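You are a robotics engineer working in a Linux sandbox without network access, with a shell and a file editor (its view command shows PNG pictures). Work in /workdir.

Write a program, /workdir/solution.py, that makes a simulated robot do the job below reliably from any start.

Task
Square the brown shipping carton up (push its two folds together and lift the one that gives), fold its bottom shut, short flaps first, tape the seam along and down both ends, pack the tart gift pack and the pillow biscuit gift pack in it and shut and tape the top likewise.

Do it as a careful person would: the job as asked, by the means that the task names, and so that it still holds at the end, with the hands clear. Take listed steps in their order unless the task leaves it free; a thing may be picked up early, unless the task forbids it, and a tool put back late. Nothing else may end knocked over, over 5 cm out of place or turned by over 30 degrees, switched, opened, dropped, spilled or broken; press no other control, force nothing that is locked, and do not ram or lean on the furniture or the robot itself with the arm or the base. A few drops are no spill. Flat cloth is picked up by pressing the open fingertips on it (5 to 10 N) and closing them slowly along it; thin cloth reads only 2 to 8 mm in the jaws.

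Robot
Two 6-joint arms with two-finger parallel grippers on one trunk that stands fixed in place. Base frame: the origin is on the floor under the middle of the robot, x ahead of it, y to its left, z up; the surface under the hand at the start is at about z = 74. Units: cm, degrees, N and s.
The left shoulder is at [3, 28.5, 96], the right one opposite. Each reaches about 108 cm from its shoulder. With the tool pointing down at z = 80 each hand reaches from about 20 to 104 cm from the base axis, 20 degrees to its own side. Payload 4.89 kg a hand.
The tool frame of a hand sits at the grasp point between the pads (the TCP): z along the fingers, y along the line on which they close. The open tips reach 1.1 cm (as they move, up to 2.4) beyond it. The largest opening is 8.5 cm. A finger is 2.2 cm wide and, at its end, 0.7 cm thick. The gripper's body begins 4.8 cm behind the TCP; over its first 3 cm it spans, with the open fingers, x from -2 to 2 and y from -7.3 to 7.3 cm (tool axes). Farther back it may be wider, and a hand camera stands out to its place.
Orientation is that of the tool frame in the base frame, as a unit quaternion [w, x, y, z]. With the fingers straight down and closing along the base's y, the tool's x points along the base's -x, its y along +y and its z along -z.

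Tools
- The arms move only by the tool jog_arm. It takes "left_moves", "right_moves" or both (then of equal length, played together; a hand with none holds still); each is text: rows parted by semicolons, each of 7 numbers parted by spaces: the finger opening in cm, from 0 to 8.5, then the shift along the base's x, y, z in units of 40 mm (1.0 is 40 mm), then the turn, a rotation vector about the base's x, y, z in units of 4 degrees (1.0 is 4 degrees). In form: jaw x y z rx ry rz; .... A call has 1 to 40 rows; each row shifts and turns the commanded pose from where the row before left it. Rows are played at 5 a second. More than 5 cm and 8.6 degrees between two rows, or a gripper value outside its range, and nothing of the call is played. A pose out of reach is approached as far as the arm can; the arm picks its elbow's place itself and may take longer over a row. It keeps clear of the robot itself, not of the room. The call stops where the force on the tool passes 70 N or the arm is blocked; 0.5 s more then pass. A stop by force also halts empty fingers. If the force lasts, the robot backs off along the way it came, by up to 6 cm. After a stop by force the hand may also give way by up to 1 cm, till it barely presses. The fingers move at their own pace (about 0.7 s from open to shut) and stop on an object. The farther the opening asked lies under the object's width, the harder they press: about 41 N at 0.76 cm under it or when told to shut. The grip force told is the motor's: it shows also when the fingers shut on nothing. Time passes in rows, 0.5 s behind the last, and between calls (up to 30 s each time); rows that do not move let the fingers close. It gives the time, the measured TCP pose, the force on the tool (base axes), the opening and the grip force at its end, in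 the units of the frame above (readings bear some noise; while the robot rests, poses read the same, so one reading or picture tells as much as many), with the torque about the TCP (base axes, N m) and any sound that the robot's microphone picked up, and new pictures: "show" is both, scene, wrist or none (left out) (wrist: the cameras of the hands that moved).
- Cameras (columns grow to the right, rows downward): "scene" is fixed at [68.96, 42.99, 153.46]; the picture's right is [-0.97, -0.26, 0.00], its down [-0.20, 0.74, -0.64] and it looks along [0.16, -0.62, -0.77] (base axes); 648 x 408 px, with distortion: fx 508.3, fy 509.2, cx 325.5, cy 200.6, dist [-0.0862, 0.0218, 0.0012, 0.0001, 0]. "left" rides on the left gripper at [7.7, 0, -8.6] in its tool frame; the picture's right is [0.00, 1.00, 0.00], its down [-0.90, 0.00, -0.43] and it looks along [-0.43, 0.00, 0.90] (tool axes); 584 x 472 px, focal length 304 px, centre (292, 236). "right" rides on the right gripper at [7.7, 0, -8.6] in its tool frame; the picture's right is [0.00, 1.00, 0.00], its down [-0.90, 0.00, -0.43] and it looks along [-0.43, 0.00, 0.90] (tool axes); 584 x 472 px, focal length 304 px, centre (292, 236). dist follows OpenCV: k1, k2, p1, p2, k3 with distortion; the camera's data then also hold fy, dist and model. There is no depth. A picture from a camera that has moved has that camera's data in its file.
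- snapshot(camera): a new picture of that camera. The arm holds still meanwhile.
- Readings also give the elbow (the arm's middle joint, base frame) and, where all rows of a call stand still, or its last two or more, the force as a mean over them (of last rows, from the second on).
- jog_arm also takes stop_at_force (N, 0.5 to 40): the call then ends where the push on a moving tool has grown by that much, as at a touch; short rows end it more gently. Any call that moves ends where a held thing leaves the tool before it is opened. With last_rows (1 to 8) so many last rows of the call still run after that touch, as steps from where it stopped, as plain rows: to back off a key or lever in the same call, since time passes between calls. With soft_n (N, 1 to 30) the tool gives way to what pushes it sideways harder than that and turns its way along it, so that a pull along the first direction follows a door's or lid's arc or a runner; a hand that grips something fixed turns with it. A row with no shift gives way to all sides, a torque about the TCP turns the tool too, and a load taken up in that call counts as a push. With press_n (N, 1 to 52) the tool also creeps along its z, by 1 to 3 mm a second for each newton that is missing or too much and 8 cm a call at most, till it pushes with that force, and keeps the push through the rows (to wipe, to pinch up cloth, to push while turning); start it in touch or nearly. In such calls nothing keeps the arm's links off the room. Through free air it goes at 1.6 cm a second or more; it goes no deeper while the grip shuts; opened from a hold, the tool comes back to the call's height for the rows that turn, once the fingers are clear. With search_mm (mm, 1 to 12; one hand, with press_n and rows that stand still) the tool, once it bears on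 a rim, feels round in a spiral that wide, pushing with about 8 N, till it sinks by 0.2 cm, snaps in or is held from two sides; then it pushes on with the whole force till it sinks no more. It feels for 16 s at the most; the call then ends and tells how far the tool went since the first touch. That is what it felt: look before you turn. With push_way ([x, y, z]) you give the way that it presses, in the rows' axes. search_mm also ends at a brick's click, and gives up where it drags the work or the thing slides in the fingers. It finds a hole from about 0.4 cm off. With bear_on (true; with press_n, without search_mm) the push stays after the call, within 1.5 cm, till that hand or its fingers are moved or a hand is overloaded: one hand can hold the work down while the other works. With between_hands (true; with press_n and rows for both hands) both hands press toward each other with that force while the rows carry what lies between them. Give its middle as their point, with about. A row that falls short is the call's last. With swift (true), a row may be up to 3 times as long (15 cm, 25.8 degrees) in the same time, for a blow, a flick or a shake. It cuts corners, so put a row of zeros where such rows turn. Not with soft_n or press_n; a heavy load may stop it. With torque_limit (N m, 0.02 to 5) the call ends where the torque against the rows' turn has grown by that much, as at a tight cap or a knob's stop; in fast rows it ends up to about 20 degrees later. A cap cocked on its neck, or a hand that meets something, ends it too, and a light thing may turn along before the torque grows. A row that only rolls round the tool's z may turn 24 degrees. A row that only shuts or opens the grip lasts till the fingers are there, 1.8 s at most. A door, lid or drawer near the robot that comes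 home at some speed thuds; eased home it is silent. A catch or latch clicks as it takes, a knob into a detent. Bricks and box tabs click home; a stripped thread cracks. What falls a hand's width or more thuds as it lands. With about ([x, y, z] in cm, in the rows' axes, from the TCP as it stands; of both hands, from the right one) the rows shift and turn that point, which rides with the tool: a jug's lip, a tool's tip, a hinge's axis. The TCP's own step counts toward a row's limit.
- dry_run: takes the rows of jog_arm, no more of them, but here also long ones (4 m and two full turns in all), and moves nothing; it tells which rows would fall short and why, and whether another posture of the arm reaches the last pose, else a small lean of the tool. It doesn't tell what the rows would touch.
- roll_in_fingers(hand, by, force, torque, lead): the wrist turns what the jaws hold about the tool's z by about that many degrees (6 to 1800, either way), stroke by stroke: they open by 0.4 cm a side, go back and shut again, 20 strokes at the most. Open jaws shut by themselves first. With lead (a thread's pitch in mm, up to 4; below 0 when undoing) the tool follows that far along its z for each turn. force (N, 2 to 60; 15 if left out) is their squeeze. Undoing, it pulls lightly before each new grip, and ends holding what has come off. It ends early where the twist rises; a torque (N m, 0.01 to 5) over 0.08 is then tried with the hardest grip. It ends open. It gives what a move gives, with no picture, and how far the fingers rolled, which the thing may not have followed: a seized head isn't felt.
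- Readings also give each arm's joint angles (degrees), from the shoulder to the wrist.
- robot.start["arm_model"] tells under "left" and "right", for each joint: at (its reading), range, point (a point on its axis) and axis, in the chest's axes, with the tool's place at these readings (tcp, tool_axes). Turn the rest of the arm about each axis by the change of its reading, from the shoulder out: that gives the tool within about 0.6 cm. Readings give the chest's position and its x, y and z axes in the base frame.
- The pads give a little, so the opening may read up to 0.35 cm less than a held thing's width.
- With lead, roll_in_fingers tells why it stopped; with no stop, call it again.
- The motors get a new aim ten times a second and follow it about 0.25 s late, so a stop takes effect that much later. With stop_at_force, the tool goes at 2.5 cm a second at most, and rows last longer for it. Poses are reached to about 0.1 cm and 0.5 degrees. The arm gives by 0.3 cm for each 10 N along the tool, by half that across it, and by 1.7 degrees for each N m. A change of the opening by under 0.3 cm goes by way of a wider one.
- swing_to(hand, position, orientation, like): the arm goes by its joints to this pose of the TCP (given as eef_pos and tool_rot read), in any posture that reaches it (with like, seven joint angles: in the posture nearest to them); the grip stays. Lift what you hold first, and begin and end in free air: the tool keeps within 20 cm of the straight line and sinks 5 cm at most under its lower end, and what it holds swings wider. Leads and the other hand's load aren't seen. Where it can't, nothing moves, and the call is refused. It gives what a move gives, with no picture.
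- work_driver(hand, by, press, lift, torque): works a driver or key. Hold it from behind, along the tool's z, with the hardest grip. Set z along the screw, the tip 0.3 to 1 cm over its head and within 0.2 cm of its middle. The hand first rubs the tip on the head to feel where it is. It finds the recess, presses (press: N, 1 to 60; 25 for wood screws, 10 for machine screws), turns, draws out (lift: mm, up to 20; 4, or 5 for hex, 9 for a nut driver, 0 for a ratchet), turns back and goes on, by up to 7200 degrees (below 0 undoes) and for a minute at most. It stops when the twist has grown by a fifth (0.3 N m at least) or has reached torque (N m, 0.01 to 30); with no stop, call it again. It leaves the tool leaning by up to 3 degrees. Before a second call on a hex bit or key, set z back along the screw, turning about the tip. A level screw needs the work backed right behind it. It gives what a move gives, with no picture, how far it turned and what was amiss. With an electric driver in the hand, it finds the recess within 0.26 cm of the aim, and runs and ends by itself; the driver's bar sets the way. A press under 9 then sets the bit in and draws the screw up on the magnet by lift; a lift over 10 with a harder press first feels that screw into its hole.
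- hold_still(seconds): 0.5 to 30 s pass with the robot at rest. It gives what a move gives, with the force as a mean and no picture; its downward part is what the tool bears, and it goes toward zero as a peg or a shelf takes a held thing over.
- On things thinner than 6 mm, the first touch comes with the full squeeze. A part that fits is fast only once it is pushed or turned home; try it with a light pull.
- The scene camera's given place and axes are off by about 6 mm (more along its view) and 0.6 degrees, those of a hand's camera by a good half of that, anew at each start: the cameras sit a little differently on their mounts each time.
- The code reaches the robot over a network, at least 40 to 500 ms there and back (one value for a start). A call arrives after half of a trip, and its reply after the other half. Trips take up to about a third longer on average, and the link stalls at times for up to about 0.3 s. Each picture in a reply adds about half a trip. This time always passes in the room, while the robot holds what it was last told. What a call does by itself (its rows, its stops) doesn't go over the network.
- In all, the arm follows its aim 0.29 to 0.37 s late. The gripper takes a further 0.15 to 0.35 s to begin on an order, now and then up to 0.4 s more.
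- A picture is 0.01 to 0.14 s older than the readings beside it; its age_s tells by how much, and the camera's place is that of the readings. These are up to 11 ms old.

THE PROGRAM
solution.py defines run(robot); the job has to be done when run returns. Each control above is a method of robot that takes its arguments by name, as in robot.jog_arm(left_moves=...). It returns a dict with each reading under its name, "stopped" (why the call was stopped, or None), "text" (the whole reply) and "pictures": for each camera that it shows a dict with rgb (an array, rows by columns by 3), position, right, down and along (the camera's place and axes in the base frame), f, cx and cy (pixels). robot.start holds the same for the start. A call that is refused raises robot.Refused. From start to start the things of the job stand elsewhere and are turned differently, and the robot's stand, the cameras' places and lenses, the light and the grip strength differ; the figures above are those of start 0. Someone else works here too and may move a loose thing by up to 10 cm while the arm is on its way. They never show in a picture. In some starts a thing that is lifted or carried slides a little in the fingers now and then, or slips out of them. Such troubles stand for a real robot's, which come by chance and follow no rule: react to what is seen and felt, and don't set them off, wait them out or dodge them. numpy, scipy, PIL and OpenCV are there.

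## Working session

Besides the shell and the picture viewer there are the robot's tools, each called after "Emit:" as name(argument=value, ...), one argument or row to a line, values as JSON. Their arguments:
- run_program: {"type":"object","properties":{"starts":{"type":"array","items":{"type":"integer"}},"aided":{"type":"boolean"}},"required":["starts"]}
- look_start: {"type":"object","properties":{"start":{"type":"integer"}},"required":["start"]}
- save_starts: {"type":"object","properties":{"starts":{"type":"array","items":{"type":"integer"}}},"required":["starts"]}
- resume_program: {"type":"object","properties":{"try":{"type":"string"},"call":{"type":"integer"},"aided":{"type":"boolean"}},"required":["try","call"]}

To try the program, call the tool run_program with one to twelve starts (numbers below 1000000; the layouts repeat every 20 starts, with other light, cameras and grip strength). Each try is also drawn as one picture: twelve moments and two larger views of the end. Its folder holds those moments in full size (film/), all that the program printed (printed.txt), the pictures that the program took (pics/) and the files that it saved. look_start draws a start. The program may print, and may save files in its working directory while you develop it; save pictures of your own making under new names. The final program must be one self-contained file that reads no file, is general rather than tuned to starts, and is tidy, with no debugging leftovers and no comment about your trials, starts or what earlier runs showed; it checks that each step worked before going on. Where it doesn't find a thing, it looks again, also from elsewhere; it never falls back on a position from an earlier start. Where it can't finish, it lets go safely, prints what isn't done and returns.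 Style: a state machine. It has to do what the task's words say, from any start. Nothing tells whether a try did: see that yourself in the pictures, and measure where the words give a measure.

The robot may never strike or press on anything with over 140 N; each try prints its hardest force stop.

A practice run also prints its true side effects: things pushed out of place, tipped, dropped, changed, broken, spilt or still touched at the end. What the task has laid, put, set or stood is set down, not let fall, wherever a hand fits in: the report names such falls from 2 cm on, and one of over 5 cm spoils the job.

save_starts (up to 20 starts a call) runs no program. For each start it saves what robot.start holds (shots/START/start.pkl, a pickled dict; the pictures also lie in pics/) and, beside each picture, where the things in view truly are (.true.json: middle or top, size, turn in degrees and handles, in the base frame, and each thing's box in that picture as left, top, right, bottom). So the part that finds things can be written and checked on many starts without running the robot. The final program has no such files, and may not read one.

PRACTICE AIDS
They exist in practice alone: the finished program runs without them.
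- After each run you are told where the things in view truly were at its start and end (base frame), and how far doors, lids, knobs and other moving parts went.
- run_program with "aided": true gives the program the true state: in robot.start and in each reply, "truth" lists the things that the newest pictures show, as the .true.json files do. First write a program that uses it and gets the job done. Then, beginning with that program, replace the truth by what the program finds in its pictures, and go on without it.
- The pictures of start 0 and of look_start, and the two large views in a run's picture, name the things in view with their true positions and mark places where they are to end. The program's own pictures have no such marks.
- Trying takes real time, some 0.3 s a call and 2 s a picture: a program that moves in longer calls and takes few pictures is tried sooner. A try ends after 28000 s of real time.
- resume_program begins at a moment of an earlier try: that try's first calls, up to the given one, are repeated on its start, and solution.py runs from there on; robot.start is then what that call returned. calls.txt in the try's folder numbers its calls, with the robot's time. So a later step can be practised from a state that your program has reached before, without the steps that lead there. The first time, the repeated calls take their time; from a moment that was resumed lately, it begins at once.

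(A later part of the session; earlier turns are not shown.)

```bash
cd /workdir && sed -n 925,1330p solution.py
```

```text
SHUTTING = ("shutting and taping the bottom", "shutting and taping the top")
STEPS = ("squaring the carton up", SHUTTING[0], *("packing the %s pack" % name for name in PACKS), SHUTTING[1])
MOST_VISITS = {"survey": 2, "look": 40, "recover": 12, "find gun": 12, "give up": 2}
IMPOSSIBLE = 500
PACK_SLANT = 12         # the lean of the hand, away from its camera, with which a pack fits into the carton
HOLD_AT, HOLD_LEAN, HOLD_JAW = -5.5, 26, 4.6    # the left hand on the long flaps: place along the seam, lean, opening


def viewpoint(target, toward, degrees, distance, aside=12):
    """The tool pose from which a hand's camera sees a point, some degrees aside of its own fingers."""
    orientation = lean(toward, degrees, toward)
    eye = vec(*target) - distance * place(orientation, [-sin(aside), 0, cos(aside)])
    return shift(eye) @ orientation @ shift(-7.7, 0, 8.6)


OVERVIEWS = (
    {"left": viewpoint((76, -2, TABLE), vec(-0.3, 1, 0), 20, 55), "right": viewpoint((76, -36, TABLE), -X, 15, 55)},
    {"left": viewpoint((70, 6, TABLE), vec(-1, 0.3, 0), 10, 58), "right": viewpoint((68, -34, TABLE), vec(-1, -0.5, 0), 8, 58)},
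    {"left": viewpoint((88, -8, TABLE), vec(-1, 0.7, 0), 28, 55), "right": viewpoint((88, -30, TABLE), -X, 28, 55)},
)


class Job:
    """The state machine: each state is a method that does one step and names the next state."""

    def __init__(self, robot):
        self.rig = Rig(robot)
        self.eyes = Eyes(self.rig)
        self.table = None       # the table's near right corner
        self.leaflet = np.zeros((0, 3))     # points on the leaflet that stands on the table
        self.gun = None
        self.gun_home = None
        self.roller = None
        self.carton = None
        self.packs = {}         # those that are still to be packed
        self.hold = None        # the left hand's aim while it holds the long flaps down
        self.gun_out = False    # the gun was taken and has not been seen in its place since
        self.taped = False      # a strip was laid and has not been looked at since
        self.held = None        # the pack on its way into the carton, in the left hand's frame
        self.taken_at = None    # where the hand was when it took what it carries
        self.end = 0            # the end of the carton that is being shut: 0 bottom, 1 top
        self.done = set()

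    # ------------------------------------------------------------ looking

    def seek(self, name, sights, find, height=0.0, jaw=8.5):
        """Looks for a thing from the given viewpoints, then for a wider stretch of the table from others."""
        for count, goals in enumerate((sights, *OVERVIEWS)):
            self.rig.travel({hand: goals[hand] for hand in sights}, height=height, jaw=jaw)
            found = find(self.eyes.look(sights), 36 if count else 12)
            if found is not None and self.on_table(getattr(found, "pose", found)):
                return found
        raise Trouble("the %s was not found" % name)

    def on_table(self, pose):
        return np.all(np.abs(pose[:2, 3] - self.table - TABLE_SIZE / 2) < TABLE_SIZE / 2 + 5)

    def survey(self):
        """Finds the table and the things on it."""
        eyes = self.eyes
        table = leaflet = gun = carton = None
        packs = dict.fromkeys(PACKS)
        for goals in OVERVIEWS:
            self.rig.travel(goals, height=108, jaw=8.5)
            views = eyes.look()
            table = eyes.table(views) if table is None else table
            if table is None:
                continue
            middle = table @ shift(26, 41, 0)
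            leaflet = eyes.leaflet(views, table) if leaflet is None else leaflet
            gun = eyes.gun(views, middle @ shift(GUN_HEIGHT * Z - GUN_MIDDLE), 36) if gun is None else gun
            carton = carton or eyes.carton(views, lying(*middle[:2, 3], -90, 2), 0, 28)
            packs = {n: packs[n] or eyes.pack(views, Pack(n, middle @ shift(0, 0, PACK[2] / 2)), 40) for n in PACKS}
            if gun is not None and carton and all(packs.values()):
                self.table, self.gun, self.carton, self.packs = table[:2, 3], gun, carton, packs
                self.gun_home = swung(gun, GUN_MIDDLE)
                if leaflet is not None:
                    self.leaflet = place(leaflet, LEAFLET_POINTS)
                return "look"
        raise Trouble("not all the things of the job were found")

    def look(self):
        """Sees what shape the carton has by now, and picks the step that follows from it."""
        self.find_carton()
        carton = self.carton
        bottom_up, flaps = carton.pose[2, 2], carton.flaps[self.end]
        if self.taped:
            return "check seam"
        if self.rig.holds["left"]:
            return "put pack"
        if self.end == 0 and carton.angle < FLAT:
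            return "open" if np.all(np.abs(self.way_to_lay()) < [1.5, 0.9, 3]) else "lay out"
        if self.end == 0 and bottom_up < 0.7:
            return "stand" if carton.angle > 39 else "open"
        self.done.add("squaring the carton up")
        if self.end == 1 and bottom_up > -0.7:
            return "turn over"
        if self.end == 1 and self.packs:
            return "take pack" if flaps[2:].mean() < -12 else "spread"
        if flaps[2:].max() > 30:
            return "fold long" if self.at_work_place(1.5, 3) else "move over"
        if flaps[:2].min() > 50:
            return "fold long"
        return "fold short" if self.at_work_place(4.5, 36) else "align"

    def find_carton(self):
        guess = self.carton
        tall = guess.angle > FLAT
        sights = {"left": viewpoint(guess.pose[:3, 3], vec(-0.3, 1, 0), 35 if tall else 25, 44),
                  "right": viewpoint(guess.pose[:3, 3], vec(-1, -0.9, 0), 30 if tall else 20, 44)}
        sights = {hand: sight for hand, sight in sights.items() if not self.rig.holds[hand]}
        self.carton = self.seek("carton", sights, lambda views, reach: self.eyes.carton(views, guess, self.end, reach),
                                height=guess.boards()[..., 2].max() + 6)

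    def see_carton(self, guess):
        """Finds the carton from where the hands are."""
        self.carton = guess
        seen = self.eyes.carton(self.eyes.look(), guess, self.end, 4)
        if seen is None:
            raise Moved("the carton is not where it should be")
        self.carton = seen

    def glance(self, hands=HANDS):
        """Makes sure from close by that the carton is still where it was seen."""
        seen, fit = self.eyes.fit_carton(self.eyes.look(hands), self.carton)
        d, w = between(self.carton.pose, seen.pose)
        if fit.support < 0.45 or np.linalg.norm(d[:2]) > 1.2 or np.linalg.norm(w) > 6:
            raise Moved("the carton is no longer where it was seen")

    def room(self, points, thing):
        """How near some points come to the carton, the leaflet or a pack other than thing."""
        shapes = [self.carton.boards()] + [pack.shape() for pack in self.packs.values() if pack is not thing]
        obstacles = np.vstack([edge_points(np.concatenate(shapes))[:, :, ::4].reshape(-1, 3), self.leaflet])
        return np.linalg.norm(points[:, None] - obstacles, axis=2).min()

    def awkwardness(self, hand, grip, thing):
        """A cost that grows as a grip nears the arm's stops, the wall or other things; IMPOSSIBLE where it meets them."""
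        arm = self.rig.arms[hand]
        gap = self.room(place(grip, HAND_POINTS), thing)
        spare = arm.spare(shift(0, 0, 7) @ grip)
        wall = arm.rightmost(grip) - self.table[1]
        return (20 * max(0, 4.5 - gap) + 5 * max(0, 10 - spare) + 20 * max(0, 2 - wall)
                + IMPOSSIBLE * (min(gap - 2, spare, wall) < 0))

    # ------------------------------------------------------------ squaring the carton up

    def way_to_lay(self):
        """The shift and turn to where both folds of the flat carton are free, the one that gives to the right."""
        return vec(*(self.table + [6.4, 44.3] - self.carton.pose[:2, 3]), wrap(-90 - heading(self.carton.pose)))

    def lay_out(self):
        """Slides the flat carton toward its place under the fingertips."""
        rig = self.rig
        now, way = vec(*self.carton.pose[:2, 3], heading(self.carton.pose)), self.way_to_lay()
        way[2] = np.clip(way[2], -48, 48)
        spots = {h: place(turn(Z, -now[2] - way[2] / 2), [-1.5, 7.5 * SIDE[h], 0]) for h in HANDS}
        leans = {"left": lean(vec(-0.75, 0.66, 0), 30, -X), "right": lean(vec(-0.5, -1, 0), 5, -X)}

        def hands(at, depth):
            frame = level(at[0], at[1], TABLE, at[2])
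            return {h: tip(place(frame, spots[h]) + depth[h] * Z, leans[h], 0) for h in HANDS}

        above = hands(now, {"left": 2.7, "right": 2.4})
        rig.travel(above, height=TABLE + 14, jaw=0)
        self.glance()
        for hand in HANDS:
            if not rig.touch(hand, shift(0, 0, -2.6) @ above[hand]):
                raise Trouble("the flat carton was not felt under the fingers")
        zero = hands(now, dict.fromkeys(HANDS, 0))
        depth = {h: rig.aim[h][2, 3] - zero[h][2, 3] - 0.45 for h in HANDS}
        rig.go(**hands(now, depth), rest=2)
        rig.go(**each([hands(at, depth) for at in self.clear_slide(now, way)]), step=1.0, rest=2)
        rig.go(**raised(rig.aim, 6))
        self.carton = lying(*(now + way), self.carton.angle)
        return "look"

    def clear_slide(self, now, way):
        """The order of shifting and turning that keeps the flat carton farthest from the other things."""
        things = [(place(self.gun, [-10.2, 6.05, 0]), 5.8)] + [(place(self.gun, [x, 3.1, 0]), 1.7) for x in (-28, -22)]
        things += [(place(pack.pose, [x, 0, 0]), 2.8) for pack in self.packs.values() for x in (-4, 0, 4)]
        things += [(point, 2.0) for point in self.leaflet if point[2] < TABLE + 1]
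        parts = steps(0, 1, 0.125)
        ways = [[now + way * t for t in steps(0, 1, 0.05)]]
        for order in itertools.permutations(np.diag(way)):
            ways.append([now + sum(order[:i]) + order[i] * t for i in range(3) for t in parts])

        def crowding(poses):
            worst = 0.0
            for x, y, yaw in poses:
                frame = inverse(level(x, y, 0, yaw))
                for point, radius in things:
                    gap = np.linalg.norm(np.maximum(np.abs(place(frame, point)[:2]) - [17.2, 12.2], 0))
                    worst = max(worst, radius - gap)
            return round(worst, 1)

        return min(ways, key=crowding)

    def open(self):
        """Pushes the two folds together and lifts the right one till the walls stand square."""
        rig, first = self.rig, self.carton.angle
        drawn_in = SHORT * (1 - cos(first))
        flat = level(*self.carton.pose[:2, 3], TABLE, heading(self.carton.pose)) @ shift(drawn_in / 2, 0, 0)
        across, jaw, fold = flat[:3, 0], 5.0, (LONG + SHORT) / 2
        carry = vec(max(72.2, self.table[0] + 6.4), self.table[1] + 44.3, TABLE) - flat[:3, 3]

        def left(x, degrees=0.0):
            point = place(flat, [x, 0, 0.15 + 2 * FINGER * sin(degrees)])
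            return tip(point, lean(-across, degrees, -across), jaw, x=-FINGER)

        def right(x, z=BOARD + SHORT * sin(first)):
            return tip(place(flat, [x, 0, z]), lean(across, 18, across), jaw, x=-FINGER)

        def pinch(angle, carried=0.0):
            degrees = np.interp(angle, [45, 80], [0, 26])
            height = 0.15 + 2 * FINGER * sin(degrees)
            out = BOARD * sin(angle) if height < 0.6 else (BOARD - (height - BOARD) * cos(angle)) / sin(angle)
            squeeze = np.interp(angle, [8, 25, 45, 90], [1.1, 0.7, 0.4, 0.25])
            x = met - SHORT * (1 - cos(angle)) - squeeze * cos(angle / 2)
            z = BOARD + SHORT * sin(angle) - 0.8 * squeeze * sin(angle / 2)
            along = shift(carry * carried)
            return {"left": along @ left(-fold - out, degrees), "right": along @ right(x, z)}

        beside = {"left": left(-fold - 1.1), "right": right(fold - drawn_in + 1.3)}
        rig.travel(raised(beside, 7), height=TABLE + 16, jaw=jaw)
        rig.go(**raised(beside, 3), step=1.5)
        self.glance()
        rig.go(**raised(beside, 1.5), step=1.5)
        if rig.move(**beside, step=0.4, stop_at_force=4):
            raise Trouble("a finger met something beside the folds")
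        rig.go(left=left(-fold), step=0.5)
        met = fold
        if first < FLAT:
            if not rig.touch("right", right(fold - 2), force=5, step=0.15):
                raise Trouble("the folds were not felt")
            met = (place(rig.aim["right"], [-FINGER, 0, tip_reach(jaw)]) - flat[:3, 3]) @ across
            if abs(met - fold) > 0.7:
                raise Trouble("the folds were not where they were seen")
            rig.move(left=left(-fold), right=[right(met - 0.5), right(met - 0.6, 2.4), right(met - 1.2, 2.5)],
                     step=0.3, rest=3)
            rig.move(**each([pinch(a) for a in steps(9, 24, 3)]), rest=2)
            if rig.force("left") @ across < -30:
                raise Trouble("the folds did not give")
            first = 24
        rig.follow(each([pinch(a) for a in steps(first, 45, 3)] + [pinch(45, t) for t in steps(0, 1, 0.1)]))
        rig.follow(each([pinch(a, 1) for a in steps(45, 90, 3)]), rest=20)
        rig.follow(each([pinch(a, 1) for a in steps(90, 45, 3)]))
        rig.move(left=shift(Z - 1.5 * across) @ rig.aim["left"], right=shift(2.5 * across) @ rig.aim["right"],
                 jaw=jaw + 0.6, step=0.5)
        self.carton = lying(*place(shift(carry) @ flat, [-SHORT / 2 * (1 - cos(45)), 0, 0])[:2], heading(flat), 45)
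        return "look"

    @staticmethod
    def flap_grips(carton, bends=(22, 0)):
        """The hands on the two short bottom flaps, each bent by some degrees toward the left wall's side."""
        grips = {}
        for index, (hand, along, slant) in enumerate((("left", 1.0, 40), ("right", -2.0, 36))):
            wall = carton.wall(index) @ turn(Z, -90 * SIDE[hand])
            grips[hand] = (wall @ shift(0, along, SHORT_HINGE) @ turn(Y, -bends[index]) @ shift(0, 0, FLAP - 1.3)
                           @ facing(-Z * cos(slant) - Y * sin(slant), -Y))
        return grips

    def stand(self):
        """Takes the tube by its short bottom flaps, creases it square and stands it bottom up."""
        rig, carton = self.rig, self.carton
        grips = self.flap_grips(carton)
        astride = {"left": shift(-1.8 * carton.wall(0)[:3, 1]) @ grips["left"], "right": grips["right"]}
        rig.travel({h: astride[h] @ shift(0, 0, -6.8) for h in HANDS}, height=TABLE + 22, jaw=4.6)
        self.glance()
        rig.go(**astride, step=0.5, stop_at_force=15)
        rig.grip(["right"], 0)
        rig.go(left=grips["left"], step=0.6)
        rig.grip(["left"], 0)
        self.check_flap_grips()

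        held = lying(carton.pose[0, 3], self.table[1] + 50.8, -90, 90).resting(2).pose
        self.carry([Carton(blend(carton.pose, held, t), carton.angle + (90 - carton.angle) * t).resting(2 * t ** 0.5)
                    for t in steps(0, 1, 0.1)])
        self.carry([Carton(held, a) for a in steps(90, 136, 5)], rest=35)
        self.carry([Carton(held, a) for a in steps(136, 90, 5)])

        stood = self.carton = Carton(self.near_place(-29)).resting()
        rig.go(**each([self.flap_grips(Carton(blend(held, stood.pose, t)).resting(2 - t), (22 + 8 * t, 25 * t))
                       for t in steps(0, 1, 0.05)]))
        self.check_flap_grips()
        rig.go(**self.flap_grips(stood, (30, 25)), step=0.4)
        grips = self.flap_grips(stood, (15, 12))
        rig.go(**grips, rest=2)
        rig.grip(["right"], 4)
        rig.go(right=[grips["right"] @ shift(0, 0, -5), shift(0, -12, 8) @ grips["right"] @ shift(0, 0, -5)])
        rig.go(left=self.flap_grips(stood, (-6, 0))["left"], swing=4)
        rig.grip(["left"], 4)
        rig.go(left=rig.aim["left"] @ shift(0, 0, -8))
        return "look"

    def work_place(self, height=0.0):
        """Where the carton is taped: turned the more, the harder its far end is to reach with the gun."""
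        beyond, y = max(0.0, self.table[0] - 56.6), self.table[1] + 51.3
        return level(66 + beyond, y + 0.1 * beyond, height, -27 - 1.1 * beyond + 0.4 * (y + 8))

    def near_place(self, yaw):
        """Where the carton is stood up and packed."""
        return level(max(66.0, self.table[0] + 6.4), self.table[1] + 51.3, 0, yaw)

    def carry(self, cartons, rest=0):
        self.rig.go(**each([self.flap_grips(c) for c in cartons]), rest=rest)
        self.check_flap_grips()

    def check_flap_grips(self):
        if not all(0.15 < self.rig.width(h) < 0.9 for h in HANDS):
            raise Trouble("a short flap is not in the fingers")

    # ------------------------------------------------------------ shutting an end

    def at_work_place(self, distance, degrees):
        d, w = between(self.carton.footing(), self.work_place(self.carton.pose[2, 3]))
        return np.linalg.norm(d) < distance and abs(w[2]) < degrees

    def align(self):
        """Brings a standing carton to the work place."""
        self.draw_into_place()
        self.rig.grip(["left"], 4)
        self.rig.go(left=self.rig.aim["left"] @ shift(0, 0, -7), jaw=4.6)
        return "look"

    def draw_into_place(self):
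        """The left hand pinches the left long flap and slides the carton to where the tape gun reaches both ends."""
        rig, carton = self.rig, self.carton
        frame = carton.footing()
        goal = self.work_place(frame[2, 3])
        index = max((2, 3), key=lambda i: carton.wall(i)[:3, 1] @ frame[:3, 1])

        def grip(at, bent):
            hinge = at @ shift(HOLD_AT, (SHORT + BOARD) / 2, LONG_HINGE)
            return hinge @ turn(X, bent) @ tip((FLAP - 2.9) * Z, lean(-X, HOLD_LEAN, -X), 0, x=FINGER)

        first = grip(frame, carton.flaps[self.end, index])
        rig.travel({"left": first @ shift(0, 0, -5)}, height=frame[2, 3] + LONG_HINGE + FLAP + 5, jaw=HOLD_JAW)
        self.glance(["left"])
        rig.go(left=first, step=1.5)
        rig.grip(["left"], 0)
        if not 0.15 < rig.width("left") < 0.9:
            raise Trouble("the long flap is not in the fingers")
        aim = goal
        for _ in range(3):
            rig.go(left=[grip(blend(frame, aim, t), 0) for t in np.linspace(0, 1, 6)], step=1.0, swing=4, rest=2)
            guess = carton.posed(goal @ inverse(carton.footing()) @ carton.pose)
            guess.flaps[self.end, index] = 0
            self.see_carton(guess)
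            if self.at_work_place(1.2, 2.5):
                return
            d, w = between(self.carton.footing(), goal)
            frame, aim = aim, shift(d * min(1, 2 / np.linalg.norm(d))) @ aim @ turn(Z, np.clip(w[2], -8, 8))

    def fold_short(self):
        """Folds both short flaps in, well beyond level, till they stay down."""
        rig = self.rig
        frame = self.carton.footing() @ shift(0, 0, SHORT_HINGE)

        def hands(angle):
            poses = {}
            for hand, sign, degrees, camera in (("left", -1, 21, -X), ("right", 1, 4, X - 0.3 * Y)):
                point = vec(sign * (LONG / 2 - 5.3 * sin(angle) + BOARD * cos(angle)), sign * 1.2,
                            5.3 * cos(angle) + BOARD * sin(angle))
                edge = FINGER * np.clip((angle - 90 - degrees) / 10, -1, 1)
                poses[hand] = frame @ tip(point, turn(X, 8 * sign) @ lean(sign * X, degrees, camera), 0, x=edge)
            return poses

        deepest = (145, 138)[self.end]
        rig.travel(raised(hands(-22), 5), height=frame[2, 3] + FLAP + 6, jaw=0)
        self.glance()
        rig.go(**hands(-22))
        rig.go(**each([hands(a) for a in steps(-22, deepest, 6)]), rest=3)
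        rig.wait(20)
        rig.go(**each([hands(a) for a in steps(deepest, 115, 8)]))
        rig.go(**raised(rig.aim, 14))
        self.carton.flaps[self.end, :2] = 85
        return "look"

    def fold_long(self):
        """Folds the long flaps down, one hand always holding; the left ends up astride the seam."""
        rig = self.rig
        pinched = self.carton.flaps[self.end, 2:].max() <= 30
        if pinched:
            self.draw_into_place()
        frame = self.carton.footing() @ shift(0, 0, LONG_HINGE)

        def on_flap(sign, angle, radius, x):
            return vec(x, sign * ((SHORT + BOARD) / 2 - radius * sin(angle) + BOARD / 2 * cos(angle)),
                       radius * cos(angle) + BOARD / 2 * sin(angle))

        def left(angle):
            point = on_flap(1, angle, np.interp(angle, [20, 70], [5.8, 4.5]), HOLD_AT)
            return frame @ tip(point, lean(-X, HOLD_LEAN, -X), HOLD_JAW, x=FINGER, y=HOLD_JAW / 2)

        def right(angle):
            point = on_flap(-1, angle, np.interp(angle, [0, 55], [5.5, 4.0]), 1.5)
            return frame @ tip(point, lean(-Y, 35, -Y), 0, x=FINGER * np.clip((angle - 55) / 10, -1, 1))

        first = min(self.carton.flaps[self.end, 2:].min(), 50) - 14
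        rig.travel({"right": right(first)}, height=frame[2, 3] + FLAP + 8, jaw=0)
        rig.follow({"right": [right(a) for a in steps(first, 101, 5)]}, rest=2)
        if pinched:
            first = 0
            rig.grip(["left"], HOLD_JAW)
        else:
            rig.travel({"left": left(first)}, height=frame[2, 3] + FLAP + 8, jaw=HOLD_JAW)
```

```bash
cd /workdir && sed -n 1330,1720p solution.py
```

```text
            rig.travel({"left": left(first)}, height=frame[2, 3] + FLAP + 8, jaw=HOLD_JAW)
        rig.follow({"left": [left(a) for a in (first, *steps(first, 96, 5))]}, step=1.0, rest=3)
        rig.follow({"right": [rig.aim["right"] @ shift(0, 0, -4), shift(0, -8, 12) @ rig.aim["right"]]}, rest=2)
        self.carton.flaps[self.end] = 90
        rig.travel({"right": viewpoint(self.carton.pose[:3, 3], vec(-0.3, -1, 0), 25, 40)}, jaw=8.5)
        self.see_carton(self.carton)
        if self.carton.flaps[self.end, 2:].min() < 60:
            raise Trouble("a long flap is not down")
        self.hold = left(96)
        return "find gun"

    def renew_hold(self):
        """Presses the long flaps down anew, as each stop of either arm eases the left hand."""
        self.rig.go(left=self.hold, step=0.3)

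    # ------------------------------------------------------------ taping

    def find_gun(self):
        """Sees whether the gun lies ready to be taken, or back in its place after use."""
        sight = viewpoint(place(self.gun, GUN_MIDDLE), vec(-1, 0.6, 0), 12, 36)
        self.gun = self.seek("tape gun", {"right": sight}, lambda views, reach: self.eyes.gun(views, self.gun, reach),
                             height=self.rig.aim["right"][2, 3], jaw=7)
        astray = np.linalg.norm(place(self.gun, GUN_MIDDLE) - place(self.gun_home, GUN_MIDDLE))
        turned = abs(wrap(heading(self.gun) - heading(self.gun_home)))
        if self.hold is not None:
            self.renew_hold()
            ready = turned < 30 and self.awkwardness("right", taping_grip(self.gun), None) < IMPOSSIBLE
            return "take gun" if ready else "straighten gun"
        self.gun_out = bool(astray > 3.5 or turned > 15)
        return "straighten gun" if self.gun_out else "look"

    def take_gun(self):
        rig = self.rig
        grip = taping_grip(self.gun)
        self.grip_handle(grip)
        self.gun_out, self.taken_at = True, grip
        rig.holds["right"] = "tape gun"
        self.roller = Roller(rig, self.carton)
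        rig.go(right=[shift(0, 0, 1) @ grip, shift(3, 2, 5) @ grip], step=0.6, rest=2)
        return "aim roller" if rig.torque("right")[1] > 0.7 * GUN_TORQUE else "put gun back"

    def grip_handle(self, grip):
        rig = self.rig
        rig.travel({"right": shift(0, 0, 7) @ grip})
        seen = self.eyes.gun(self.eyes.look(["right"]), self.gun, 0)
        if seen is None or np.linalg.norm((seen - self.gun) @ GUN_GRIP[:, 3]) > 1.2:
            raise Moved("the tape gun is no longer where it was seen")
        rig.go(right=grip, step=0.5, stop_at_force=10)
        rig.grip(["right"], 0, rest=8)
        if not 1.8 < rig.width("right") < 3.1:
            raise Trouble("the tape gun's handle is not in the fingers")

    def straighten_gun(self):
        """Slides a gun that lies awkwardly back to its place, and turns it there."""
        rig = self.rig
        back = shift(place(self.gun_home, GUN_MIDDLE) - place(self.gun, GUN_MIDDLE))
        swing = wrap(heading(self.gun_home) - heading(self.gun))
        way = [self.gun] + [back @ self.gun @ shift(GUN_MIDDLE) @ turn(Z, swing * t) @ shift(-GUN_MIDDLE)
                            for t in np.linspace(0, 1, 7)]

        def grips(flip, slant, tilt):
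            grip = shift(GUN_GRIP[:3, 3] + 0.05 * abs(tilt) * Z) @ turn(X, tilt) @ turn(Y, slant) @ turn(Z, flip) @ facing(-Z, X)
            return [gun @ grip for gun in way]

        def cost(choice):
            poses = grips(*choice)
            rolls = [rig.arms["right"].solve(pose)[0][-1] for pose in poses]
            return (abs(choice[1]) + 2 * abs(choice[2]) + IMPOSSIBLE * (np.abs(np.diff(rolls)).max() > 180)
                    + max(self.awkwardness("right", pose, None) for pose in poses))

        choice = min(itertools.product((0, 180), (0, -25, 25), (0, -20, 20)), key=cost)
        if cost(choice) >= IMPOSSIBLE:
            raise Trouble("the tape gun lies out of reach")
        poses = grips(*choice)
        self.grip_handle(poses[0])
        rig.go(right=[shift(0, 0, 0.3) @ pose for pose in poses], step=1.0, swing=5, stop_at_force=20)
        rig.grip(["right"], 5)
        rig.go(right=shift(0, 0, 10) @ rig.aim["right"], step=1.5)
        self.gun = self.gun_home
        return "find gun"

    def aim_roller(self):
        """Holds the roller over the seam, where the left camera sees how the gun sits in the fingers.

        A gun that has turned in them is put back, to be taken anew.
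        """
        rig, roller = self.rig, self.roller
        rig.follow({"right": rig.way("right", roller.hand(6, 11, 0), 0)}, step=2.0, swing=6)
        for _ in range(3):
            rig.go(right=roller.hand(4, 3.2, 0), step=2.0, rest=4)
            guess = rig.pose("right") @ inverse(roller.grip)
            seen = self.eyes.held_gun(*self.eyes.look(["left"]), guess)
            if seen is None:
                break
            roller.grip = inverse(seen) @ rig.pose("right")
            if np.linalg.norm(between(GUN_GRIP, roller.grip)[1]) > 7 or rig.width("right") > HANDLE + 0.17:
                break
            if np.linalg.norm((seen - guess)[:3, 3]) < 0.8:
                return "tape far end"
        return "put gun back"

    def tape_far_end(self):
        """Starts the strip on the far wall and rolls it up over the edge."""
        rig, roller = self.rig, self.roller
        roller.off[0] = 0.8
        roller.hover([(END + 0.6, 2.8, 0), (END + 0.8, -1, -10), (END + 0.3, -TAPE_END, FAR_TILT)], step=1.5, rest=4)
        roller.weight = rig.force("right")
        self.renew_hold()
        rig.heard = ""
        for z in (-TAPE_END, -3, -1.1):
            roller.roll([(END, z, FAR_TILT)], -WALL_PUSH * X)
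        if "rip" not in rig.heard:
            raise Trouble("no tape was heard to come off the roll")
        edge = roller.roll_off([(END, z, FAR_TILT) for z in np.arange(-0.3, 4, 0.45)], -WALL_PUSH * X)
        roller.off[2] += edge[1] - 0.8
        roller.hover([(END - 0.6, 1.9, FAR_TILT + 8)], step=0.5)
        return "tape seam"

    def tape_seam(self):
        """Rolls the strip along the seam; once it holds the flaps, the left hand makes way."""
        rig, roller = self.rig, self.roller
        roller.along_seam(roller.mount(), 7, 5, 2.5)
        aside = roller.frame @ tip(vec(-2, 6.15, 0), lean(Y - 0.25 * X, 35, Y - 0.25 * X), HOLD_JAW, x=FINGER)
        lifted = shift(0, 0, 2.5) @ rig.aim["left"]
        self.hold = None
        rig.follow({"left": [lifted, shift(roller.frame[:3, :3] @ vec(-2, 7, 1)) @ lifted, shift(0, 0, 2) @ aside]})
        rig.go(left=shift(0, 0, -0.55) @ aside, step=0.5, rest=2)
        roller.along_seam(2.5, -1, -4, -6.5, -9)
        return "tape near end"

    def tape_near_end(self):
        """Rolls the strip over the near edge and down the wall, and cuts it."""
        rig, roller = self.rig, self.roller
        edge = roller.roll_off([(x, ROLLER, NEAR_TILT) for x in np.arange(-10, -15, -0.5)], -SEAM_PUSH * Z)
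        roller.off[0] += edge[0] + 11.45
        roller.hover([(-END - 0.6, 0.5, NEAR_TILT), (-END - 0.6, -1.6, NEAR_TILT)], step=0.5)
        for z in (-1.6, -3.2, -TAPE_END):
            roller.roll([(-END, z, NEAR_TILT)], WALL_PUSH * X)
        roller.hover([(-END - 0.4, -TAPE_END, 55), (-END - 0.4, -TAPE_END, 30)], swing=3)
        self.taped = True
        roller.hover([(-END - 4, -TAPE_END, 30), (-END - 9, -2, 30)], step=1.0)
        rig.go(left=shift(0, 0, 4) @ rig.aim["left"], jaw=6, step=1.0)
        rig.travel({"left": viewpoint(self.carton.pose[:3, 3], vec(-0.3, 1, 0), 35, 44)})
        return "put gun back"

    def put_gun_back(self):
        rig = self.rig
        self.gun = self.gun_home
        grip = self.gun @ GUN_GRIP
        if rig.aim["right"][2, 3] > TABLE + 14:
            over_carton = self.roller.hand(6, 11, 0)
            rig.travel({"right": over_carton}, height=over_carton[2, 3] - 3)
        rig.follow({"right": rig.way("right", shift(0, 0, 8) @ grip, 0)}, step=2.0, swing=6)
        if not rig.touch("right", shift(0, 0, -2) @ grip):
            raise Trouble("the table was not felt under the tape gun")
        rig.holds["right"] = None
        if rig.aim["right"][2, 3] > grip[2, 3] + 1.2:       # only its nose is down; a loose grip lets it turn level
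            rig.grip(["right"], rig.width("right") - 0.2)
            rig.touch("right", shift(0, 0, -2) @ grip, force=6)
        rig.grip(["right"], 7)
        rig.go(right=shift(0, 0, 10) @ rig.aim["right"], step=1.5)
        return "find gun"

    def check_seam(self):
        """Looks whether the tape lies along the whole seam and down both ends."""
        self.taped = False
        if abs(self.carton.pose[2, 2]) < 0.7 or self.carton.flaps[self.end, 2:].min() < 60:
            raise Trouble("the flaps did not stay shut")
        frame = self.carton.footing() @ shift(0, 0, 3)
        self.rig.travel({"left": viewpoint(place(frame, [-6, 0, 0]), frame[:3, :3] @ vec(-1, 0.45, 0), 30, 30),
                         "right": viewpoint(place(frame, [LONG / 2, 0, 0]), frame[:3, :3] @ vec(1, -0.6, 0), 8, 24, aside=44)},
                        height=frame[2, 3] + 12)
        bare = [name for name, shown in self.eyes.tape_shown(self.eyes.look(), self.carton).items() if shown.min() < 0.04]
        if bare:
            raise Trouble("no tape shows on the " + " and the ".join(bare))
        self.done.add(SHUTTING[self.end])
        self.carton.flaps[self.end] = 90
        if self.end == 1:
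            return "finish"
        self.end = 1
        return "look"

    # ------------------------------------------------------------ turning over and packing

    def turn_over(self):
        """Rolls the carton over by a quarter."""
        return self.carry_clamped(self.near_place(-6) @ turn(Y, 90))

    def move_over(self):
        """Brings a carton whose long flaps are folded already back to the work place."""
        return self.carry_clamped(self.work_place())

    def carry_clamped(self, goal):
        """Clamps the long walls between the hands and carries the carton's level frame to a goal."""
        rig, carton = self.rig, self.carton
        axis = carton.pose[:3, 1] * np.sign(carton.pose[1, 1])
        yaw = np.degrees(np.arctan2(-axis[0], axis[1]))
        bottom = carton.pose[:3, 2]
        start = level(*(carton.pose[:3, 3] + bottom * (1.0 if bottom[2] > 0.7 else -2.0)), yaw)
        inside = inverse(start) @ carton.pose

        def hands(frame, half):
            return {h: frame @ turn(Y, -57) @ tip(SIDE[h] * half * Y, lean(SIDE[h] * Y, degrees, SIDE[h] * Y), 6, x=-FINGER)
                    for h, degrees in zip(HANDS, (48, 30))}

        wall = SHORT / 2 + BOARD
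        rig.travel(hands(start, wall + 2.5), height=carton.boards()[..., 2].max() + 5, jaw=6)
        self.glance()
        rig.go(**hands(start, wall + 0.8), step=1.0)
        if not rig.move(**hands(start, wall - 1.0), step=0.2, stop_at_force=4):
            raise Trouble("the carton was not felt between the hands")
        half = np.mean([SIDE[h] * place(inverse(start) @ rig.aim[h], [-FINGER, 0, tip_reach(6)])[1] for h in HANDS])
        rig.go(**hands(start, half - 0.45), rest=3)

        way = [carton.posed(blend(carton.pose, goal @ inside, t)).resting(min(1, 10 * t)) for t in steps(0, 1, 0.05)]
        rig.follow(each([hands(c.pose @ inverse(inside), half - 0.45) for c in way]), rest=2)
        self.carton = way[-1].resting()
        last = self.carton.pose @ inverse(inside)
        rig.move(**hands(last, half - 0.45), step=0.3, rest=2)
        rig.move(**hands(last, wall + 2.5), jaw=6.6, step=0.5)
        return "look"

    def spread(self):
        """Bends the long top flaps outward, to let the hand and its camera in."""
        rig = self.rig
        frame = self.carton.footing() @ shift(0, 0, LONG_HINGE)

        def hands(angle):
            point = vec(0, SHORT / 2 + 5.6 * sin(angle), 5.6 * cos(angle))
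            return {h: frame @ tip(point * [1, SIDE[h], 1], lean(SIDE[h] * Y, degrees, SIDE[h] * Y), 0, x=FINGER)
                    for h, degrees in zip(HANDS, (20, 10))}

        rig.travel(raised(hands(-16), 5), height=frame[2, 3] + FLAP + 6, jaw=0)
        self.glance()
        rig.go(**hands(-16))
        rig.go(**each([hands(a) for a in steps(-16, 55, 6)]), rest=10)
        rig.go(**each([hands(a) for a in steps(55, 10, 8)]))
        self.carton.flaps[1, 2:] = -27
        return "look"

    def pack_grip(self, pack, slants, tilts):
        """The cost, the pose and the slant of the left hand's least awkward grip on a pack."""
        def rated(flip, yaw, tilt, slant):
            grip = pack.pose @ turn(Z, flip + yaw) @ pack.grip(slant, tilt)
            return abs(yaw) + tilt ** 2 / 10 + abs(slant - PACK_SLANT) / 5 + self.awkwardness("left", grip, pack), grip, slant

        return min(itertools.starmap(rated, itertools.product((0, 180), (0, -12, 12), tilts, slants)), key=lambda r: r[0])

    def lift_pack(self, pack, grip, slant):
        rig = self.rig
        rig.travel({"left": shift(0, 0, 7) @ grip}, height=TABLE + 20)
        seen = self.eyes.pack(self.eyes.look(["left"]), pack, 0)
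        if seen is None or np.linalg.norm((seen.pose - pack.pose)[:3, 3]) > 0.8:
            self.packs[pack.name] = seen or pack
            raise Moved("the %s pack is no longer where it was seen" % pack.name)
        rig.go(left=grip, step=0.5, stop_at_force=8)
        rig.grip(["left"], pack.size[1] - 1.4, rest=8)
        if not -0.7 < rig.width("left") - pack.size[1] < 1.3:
            raise Trouble("the %s pack is not in the fingers" % pack.name)
        rig.holds["left"] = pack.name + " pack"
        self.held = Pack(pack.name, inverse(pack.grip(slant)), pack.size)
        self.taken_at = grip
        rig.go(left=shift(0, 0, 5) @ grip, step=0.6, rest=2)

    def take_pack(self):
        name, guess = next(iter(self.packs.items()))
        toward = unit((self.rig.arms["left"].points[0] - guess.pose[:3, 3]) * [1, 1, 0])
        pack = self.packs[name] = self.seek(name + " pack", {"left": viewpoint(guess.pose[:3, 3], toward, 22, 32)},
                                            lambda views, reach: self.eyes.pack(views, guess, reach), height=TABLE + 24)
        cost, grip, slant = self.pack_grip(pack, [PACK_SLANT], (0, -10, 10))
        if cost > 25:
            return "bring pack"
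        self.lift_pack(pack, grip, slant)
        return "put pack"

    def bring_pack(self):
        """Takes a pack that lies awkwardly in any way that it can, and sets it down where a square grip is easy."""
        pack = next(iter(self.packs.values()))
        cost, grip, slant = self.pack_grip(pack, (PACK_SLANT, -30, -10, 28, 42), (0, -10, 10, -20, 20))
        if cost >= IMPOSSIBLE:
            raise Trouble("the %s pack lies out of reach" % pack.name)

        def set_down(spot):
            return spot @ pack.grip(slant)

        def unease(spot):
            return (50 * max(0, 6 - self.room(place(spot, [-4 * X, 0 * X, 4 * X]), pack))
                    + self.awkwardness("left", set_down(spot), pack)
                    + min(self.awkwardness("left", spot @ turn(Z, flip) @ pack.grip(PACK_SLANT), pack) for flip in (0, 180))
                    + np.linalg.norm(between(grip, set_down(spot))[1]) / 20)

        spot = min((level(*(self.table + [x, 74]), pack.pose[2, 3], yaw) for x in (18, 10, 26) for yaw in range(0, 360, 30)),
                   key=unease)
        self.lift_pack(pack, grip, slant)
        self.set_down("left", set_down(spot))
        self.packs[pack.name], self.held = Pack(pack.name, spot, pack.size), None
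        return "take pack"

    def set_down(self, hand, pose):
        """Carries what a hand holds to a pose on the table, and lets go of it there."""
        rig = self.rig
        rig.follow({hand: rig.way(hand, shift(0, 0, 4) @ pose, TABLE + 24)}, step=2.0, swing=6)
        if not rig.touch(hand, shift(0, 0, -2) @ pose):
            raise Trouble("the table was not felt under the %s" % rig.holds[hand])
        rig.holds[hand] = None
        rig.grip([hand], 8.5)
        rig.go(**{hand: shift(0, 0, 8) @ rig.aim[hand]}, step=1.5)

    def put_pack(self):
        """Sets the held pack crosswise on the carton's floor: the first at the far end, the second beside it."""
        rig, held = self.rig, self.held
        offset, tilt = (5.0, 20) if len(self.packs) == len(PACKS) else (-2.4, 0)
        frame = self.carton.footing()
        height = TABLE + 2 * BOARD + held.size[2] / 2 * cos(tilt) + held.size[1] / 2 * sin(tilt)
        laid = level(*place(frame, [offset, 0, 0])[:2], height, heading(frame)) @ turn(Y, -tilt) @ turn(Z, -90)
        above = rig.arms["left"].within_reach(shift(16 * Z - 0.6 * offset * frame[:3, 0]) @ laid @ inverse(held.pose))
        rig.follow({"left": rig.way("left", above, TABLE + 24)}, step=2.0, swing=6)
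        self.glance(["right"])
        guess = Pack(held.name, rig.pose("left") @ held.pose, held.size)
        seen = self.eyes.held_pack(*self.eyes.look(["left"]), guess) or guess
        goal = laid @ inverse(seen.pose) @ rig.pose("left")
        rig.touch("left", [shift(0, 0, 11) @ goal, shift(0, 0, -1.5) @ goal], force=4, step=0.4)
        if rig.aim["left"][2, 3] > goal[2, 3] + 2.0:
            raise Trouble("the %s pack met something above the carton's floor" % held.name)
        rig.holds["left"] = None
        rig.grip(["left"], held.size[1] + 1.0)
        rig.go(left=[rig.aim["left"] @ shift(0, 0, -4), shift(0, 0, 3) @ above], step=1.0)
        return "check pack"

    def check_pack(self):
        """Looks into the carton for the pack that was carried last."""
        name, self.held = self.held.name, None
        self.rig.travel({"left": viewpoint(self.carton.pose[:3, 3], vec(-0.6, 1, 0), 12, 32)}, height=TABLE + 26)
        if self.eyes.in_carton(self.eyes.look(["left"]), name, self.carton) < 4:
            raise Trouble("the %s pack does not show in the carton" % name)
        del self.packs[name]
        self.done.add("packing the %s pack" % name)
        return "look"

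    # ------------------------------------------------------------ after a step has failed

    def recover(self):
        """Draws the hands back; what they carry is put in its place first."""
        rig = self.rig
        self.hold = None
        if rig.holds["right"]:
            rig.move(right=shift(0, 0, 2) @ rig.pose("right"), step=0.5)
        if rig.holds["left"]:
            rig.move(left=shift(0, 0, max(0, TABLE + 24 - rig.aim["left"][2, 3])) @ rig.aim["left"], step=1.0)
            return "look"
        self.draw_back([hand for hand in HANDS if not rig.holds[hand]])
        if self.gun_out:
            return "put gun back" if rig.holds["right"] else "find gun"
        return "check pack" if self.held else "look" if self.carton else "survey"

    def draw_back(self, hands):
        rig = self.rig
        for hand in hands:
            rig.grip([hand], max(4.0, rig.width(hand) + 0.8))
        for hand in hands:
            if rig.aim[hand][2, 3] < TABLE + 26:
                back = rig.aim[hand] @ shift(0, 0, -6)
                rig.move(**{hand: [back, shift(0, 0, 4) @ back]}, step=1.0)

    def give_up(self):
        """Sets down whatever the hands still carry and takes them clear."""
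        for hand in HANDS:
            if self.rig.holds[hand]:
                self.set_down(hand, self.taken_at)
        self.draw_back(HANDS)
        return "finish"

    def finish(self):
        missing = [step for step in STEPS if step not in self.done] + ["putting the tape gun back"] * self.gun_out
        print("Not done: " + ", ".join(missing) if missing else "The carton is packed and taped shut.")


def run(robot):
    job = Job(robot)
    visits = collections.Counter()
    state = "survey"
    while state:
        visits[state, job.end] += 1
        if visits[state, job.end] > MOST_VISITS.get(state, 7):
            state = "finish" if visits["give up", job.end] > 1 else "give up"
            continue
        try:
            state = getattr(job, state.replace(" ", "_"))()
        except (Trouble, np.linalg.LinAlgError) as trouble:
            print("%s: %s" % (state, trouble))
            state = state if state == "give up" else "recover"
```

```bash
cd /workdir && cat dev/build.py dev/ed.py && awk 'length>120{print FILENAME":"FNR": "$0}' dev/src/*; head -12 dev/src/10_base.py
```

```text
"""build.py: final; build.py dev [r=RUN:CALL] [u=STATE] [real] [extra.py]"""
import sys,glob
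src=''.join(open(f).read() for f in sorted(glob.glob('/workdir/dev/src/*.py')))
A=sys.argv[1:]
if A:
    o=dict(a.split('=') for a in A if '=' in a); res=None
    if 'r' in o:
        run,call=o['r'].split(':'); run,_,st=run.partition('_'); d=glob.glob('/workdir/runs/%03d_start%s'%(int(run),st or '*'))[0]; res=glob.glob(d+'/state_%s.pkl'%call)[0]
    src+='\n\nRESUME=%r; UNTIL=%r; MAXT=%r; TRACE=%r\n'%(res,o.get('u','').replace('_',' '),int(o.get('m',6)),o.get('t','').replace('_',' ').split(','))
    src+=''.join(open(f).read()+'\n' for f in ['/workdir/dev/aid.py','/workdir/dev/truth.py']+[a for a in A if a.endswith('.py')])
open('/workdir/solution.py','w').write(src)
class Ed:
    def __init__(s,f): s.f='/workdir/dev/src/'+f; s.s=open(s.f).read()
    def rep(s,a,b,n=1):
        assert s.s.count(a)==n,(a,s.s.count(a)); s.s=s.s.replace(a,b); s.save(); return s
    def sect(s,a,b,new):
        i=s.s.index(a); j=s.s.index(b,i) if b else len(s.s); s.s=s.s[:i]+new+s.s[j:]; s.save(); return s
    def save(s): open(s.f,'w').write(s.s)
dev/src/20_rig.py:185:             gaps = sum(np.array([np.linalg.norm((p - self.aim[h]) * [20, 20, 20, 1]) for p in way]) for h, way in ways.items())
dev/src/30_carton.py:35:                 boards.append(place(flap @ shift(0, 0, sign * FLAP / 2), CORNERS * [width / 2 - 0.2, BOARD / 2, FLAP / 2]))
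dev/src/30_carton.py:66:         frame = self.footing() if abs(across[2]) > 0.7 else level(x, y, 0, wrap(np.degrees(np.arctan2(-across[0], across[1])), 180))
dev/src/30_carton.py:102:     return [place(level(x, y, 0, yaw), CORNERS * [radius * cos(7.5), radius * sin(15), half]) for yaw in range(0, 180, 30)]
dev/src/35_view.py:45:     """A camera's cast, from the table's green; without an earlier one, the green is told by the card's brown beside it."""
dev/src/35_view.py:89:         self.marks = {name: (mark * self.clear).astype(np.float32) for name, mark in colour_marks(self.rgb, cast).items()}
dev/src/35_view.py:168:     grid = vec(*itertools.product(*(np.arange(-int(r / s), int(r / s) + 1) for r, s in zip((reach, reach, swing), step))))
dev/src/35_view.py:207:                 blur = np.hypot(1, 0.07 * view.focus[0] / np.linalg.norm(points[0][numbers] - view.camera[:3, 3], axis=1))
dev/src/40_eyes.py:92:             return max(found, key=lambda pair: (pair[1].support > 0.62, merit(pair[0], 1.015 if pair is found[0] else 1)))
dev/src/40_eyes.py:98:         others = [sought(other) for other in others] if fit.support < 0.72 else [o for o in others if merit(o) > merit(carton)]
dev/src/40_eyes.py:149:             view = max(views, key=lambda v: unit(v.camera[:3, 3] - points[0, 0]) @ frame[:3, :3] @ normal * v.shows(points))
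dev/src/50_job.py:21:     {"left": viewpoint((70, 6, TABLE), vec(-1, 0.3, 0), 10, 58), "right": viewpoint((68, -34, TABLE), vec(-1, -0.5, 0), 8, 58)},
dev/src/50_job.py:140:         """A cost that grows as a grip nears the arm's stops, the wall or other things; IMPOSSIBLE where it meets them."""
dev/src/50_job.py:470:             grip = shift(GUN_GRIP[:3, 3] + 0.05 * abs(tilt) * Z) @ turn(X, tilt) @ turn(Y, slant) @ turn(Z, flip) @ facing(-Z, X)
dev/src/50_job.py:579:                          "right": viewpoint(place(frame, [LONG / 2, 0, 0]), frame[:3, :3] @ vec(1, -0.6, 0), 8, 24, aside=44)},
dev/src/50_job.py:581:         bare = [name for name, shown in self.eyes.tape_shown(self.eyes.look(), self.carton).items() if shown.min() < 0.04]
dev/src/50_job.py:611:             return {h: frame @ turn(Y, -57) @ tip(SIDE[h] * half * Y, lean(SIDE[h] * Y, degrees, SIDE[h] * Y), 6, x=-FINGER)
dev/src/50_job.py:653:             return abs(yaw) + tilt ** 2 / 10 + abs(slant - PACK_SLANT) / 5 + self.awkwardness("left", grip, pack), grip, slant
dev/src/50_job.py:655:         return min(itertools.starmap(rated, itertools.product((0, 180), (0, -12, 12), tilts, slants)), key=lambda r: r[0])
dev/src/50_job.py:697:                     + min(self.awkwardness("left", spot @ turn(Z, flip) @ pack.grip(PACK_SLANT), pack) for flip in (0, 180))
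dev/src/50_job.py:700:         spot = min((level(*(self.table + [x, 74]), pack.pose[2, 3], yaw) for x in (18, 10, 26) for yaw in range(0, 360, 30)),
import collections
import itertools

import cv2
import numpy as np
from scipy import linalg, ndimage
from scipy.spatial.transform import Rotation

# ---------------------------------------------------------------- sizes (cm)

TABLE = 74.0                        # height of the table top
TABLE_SIZE = np.array([68.0, 82.0])
```

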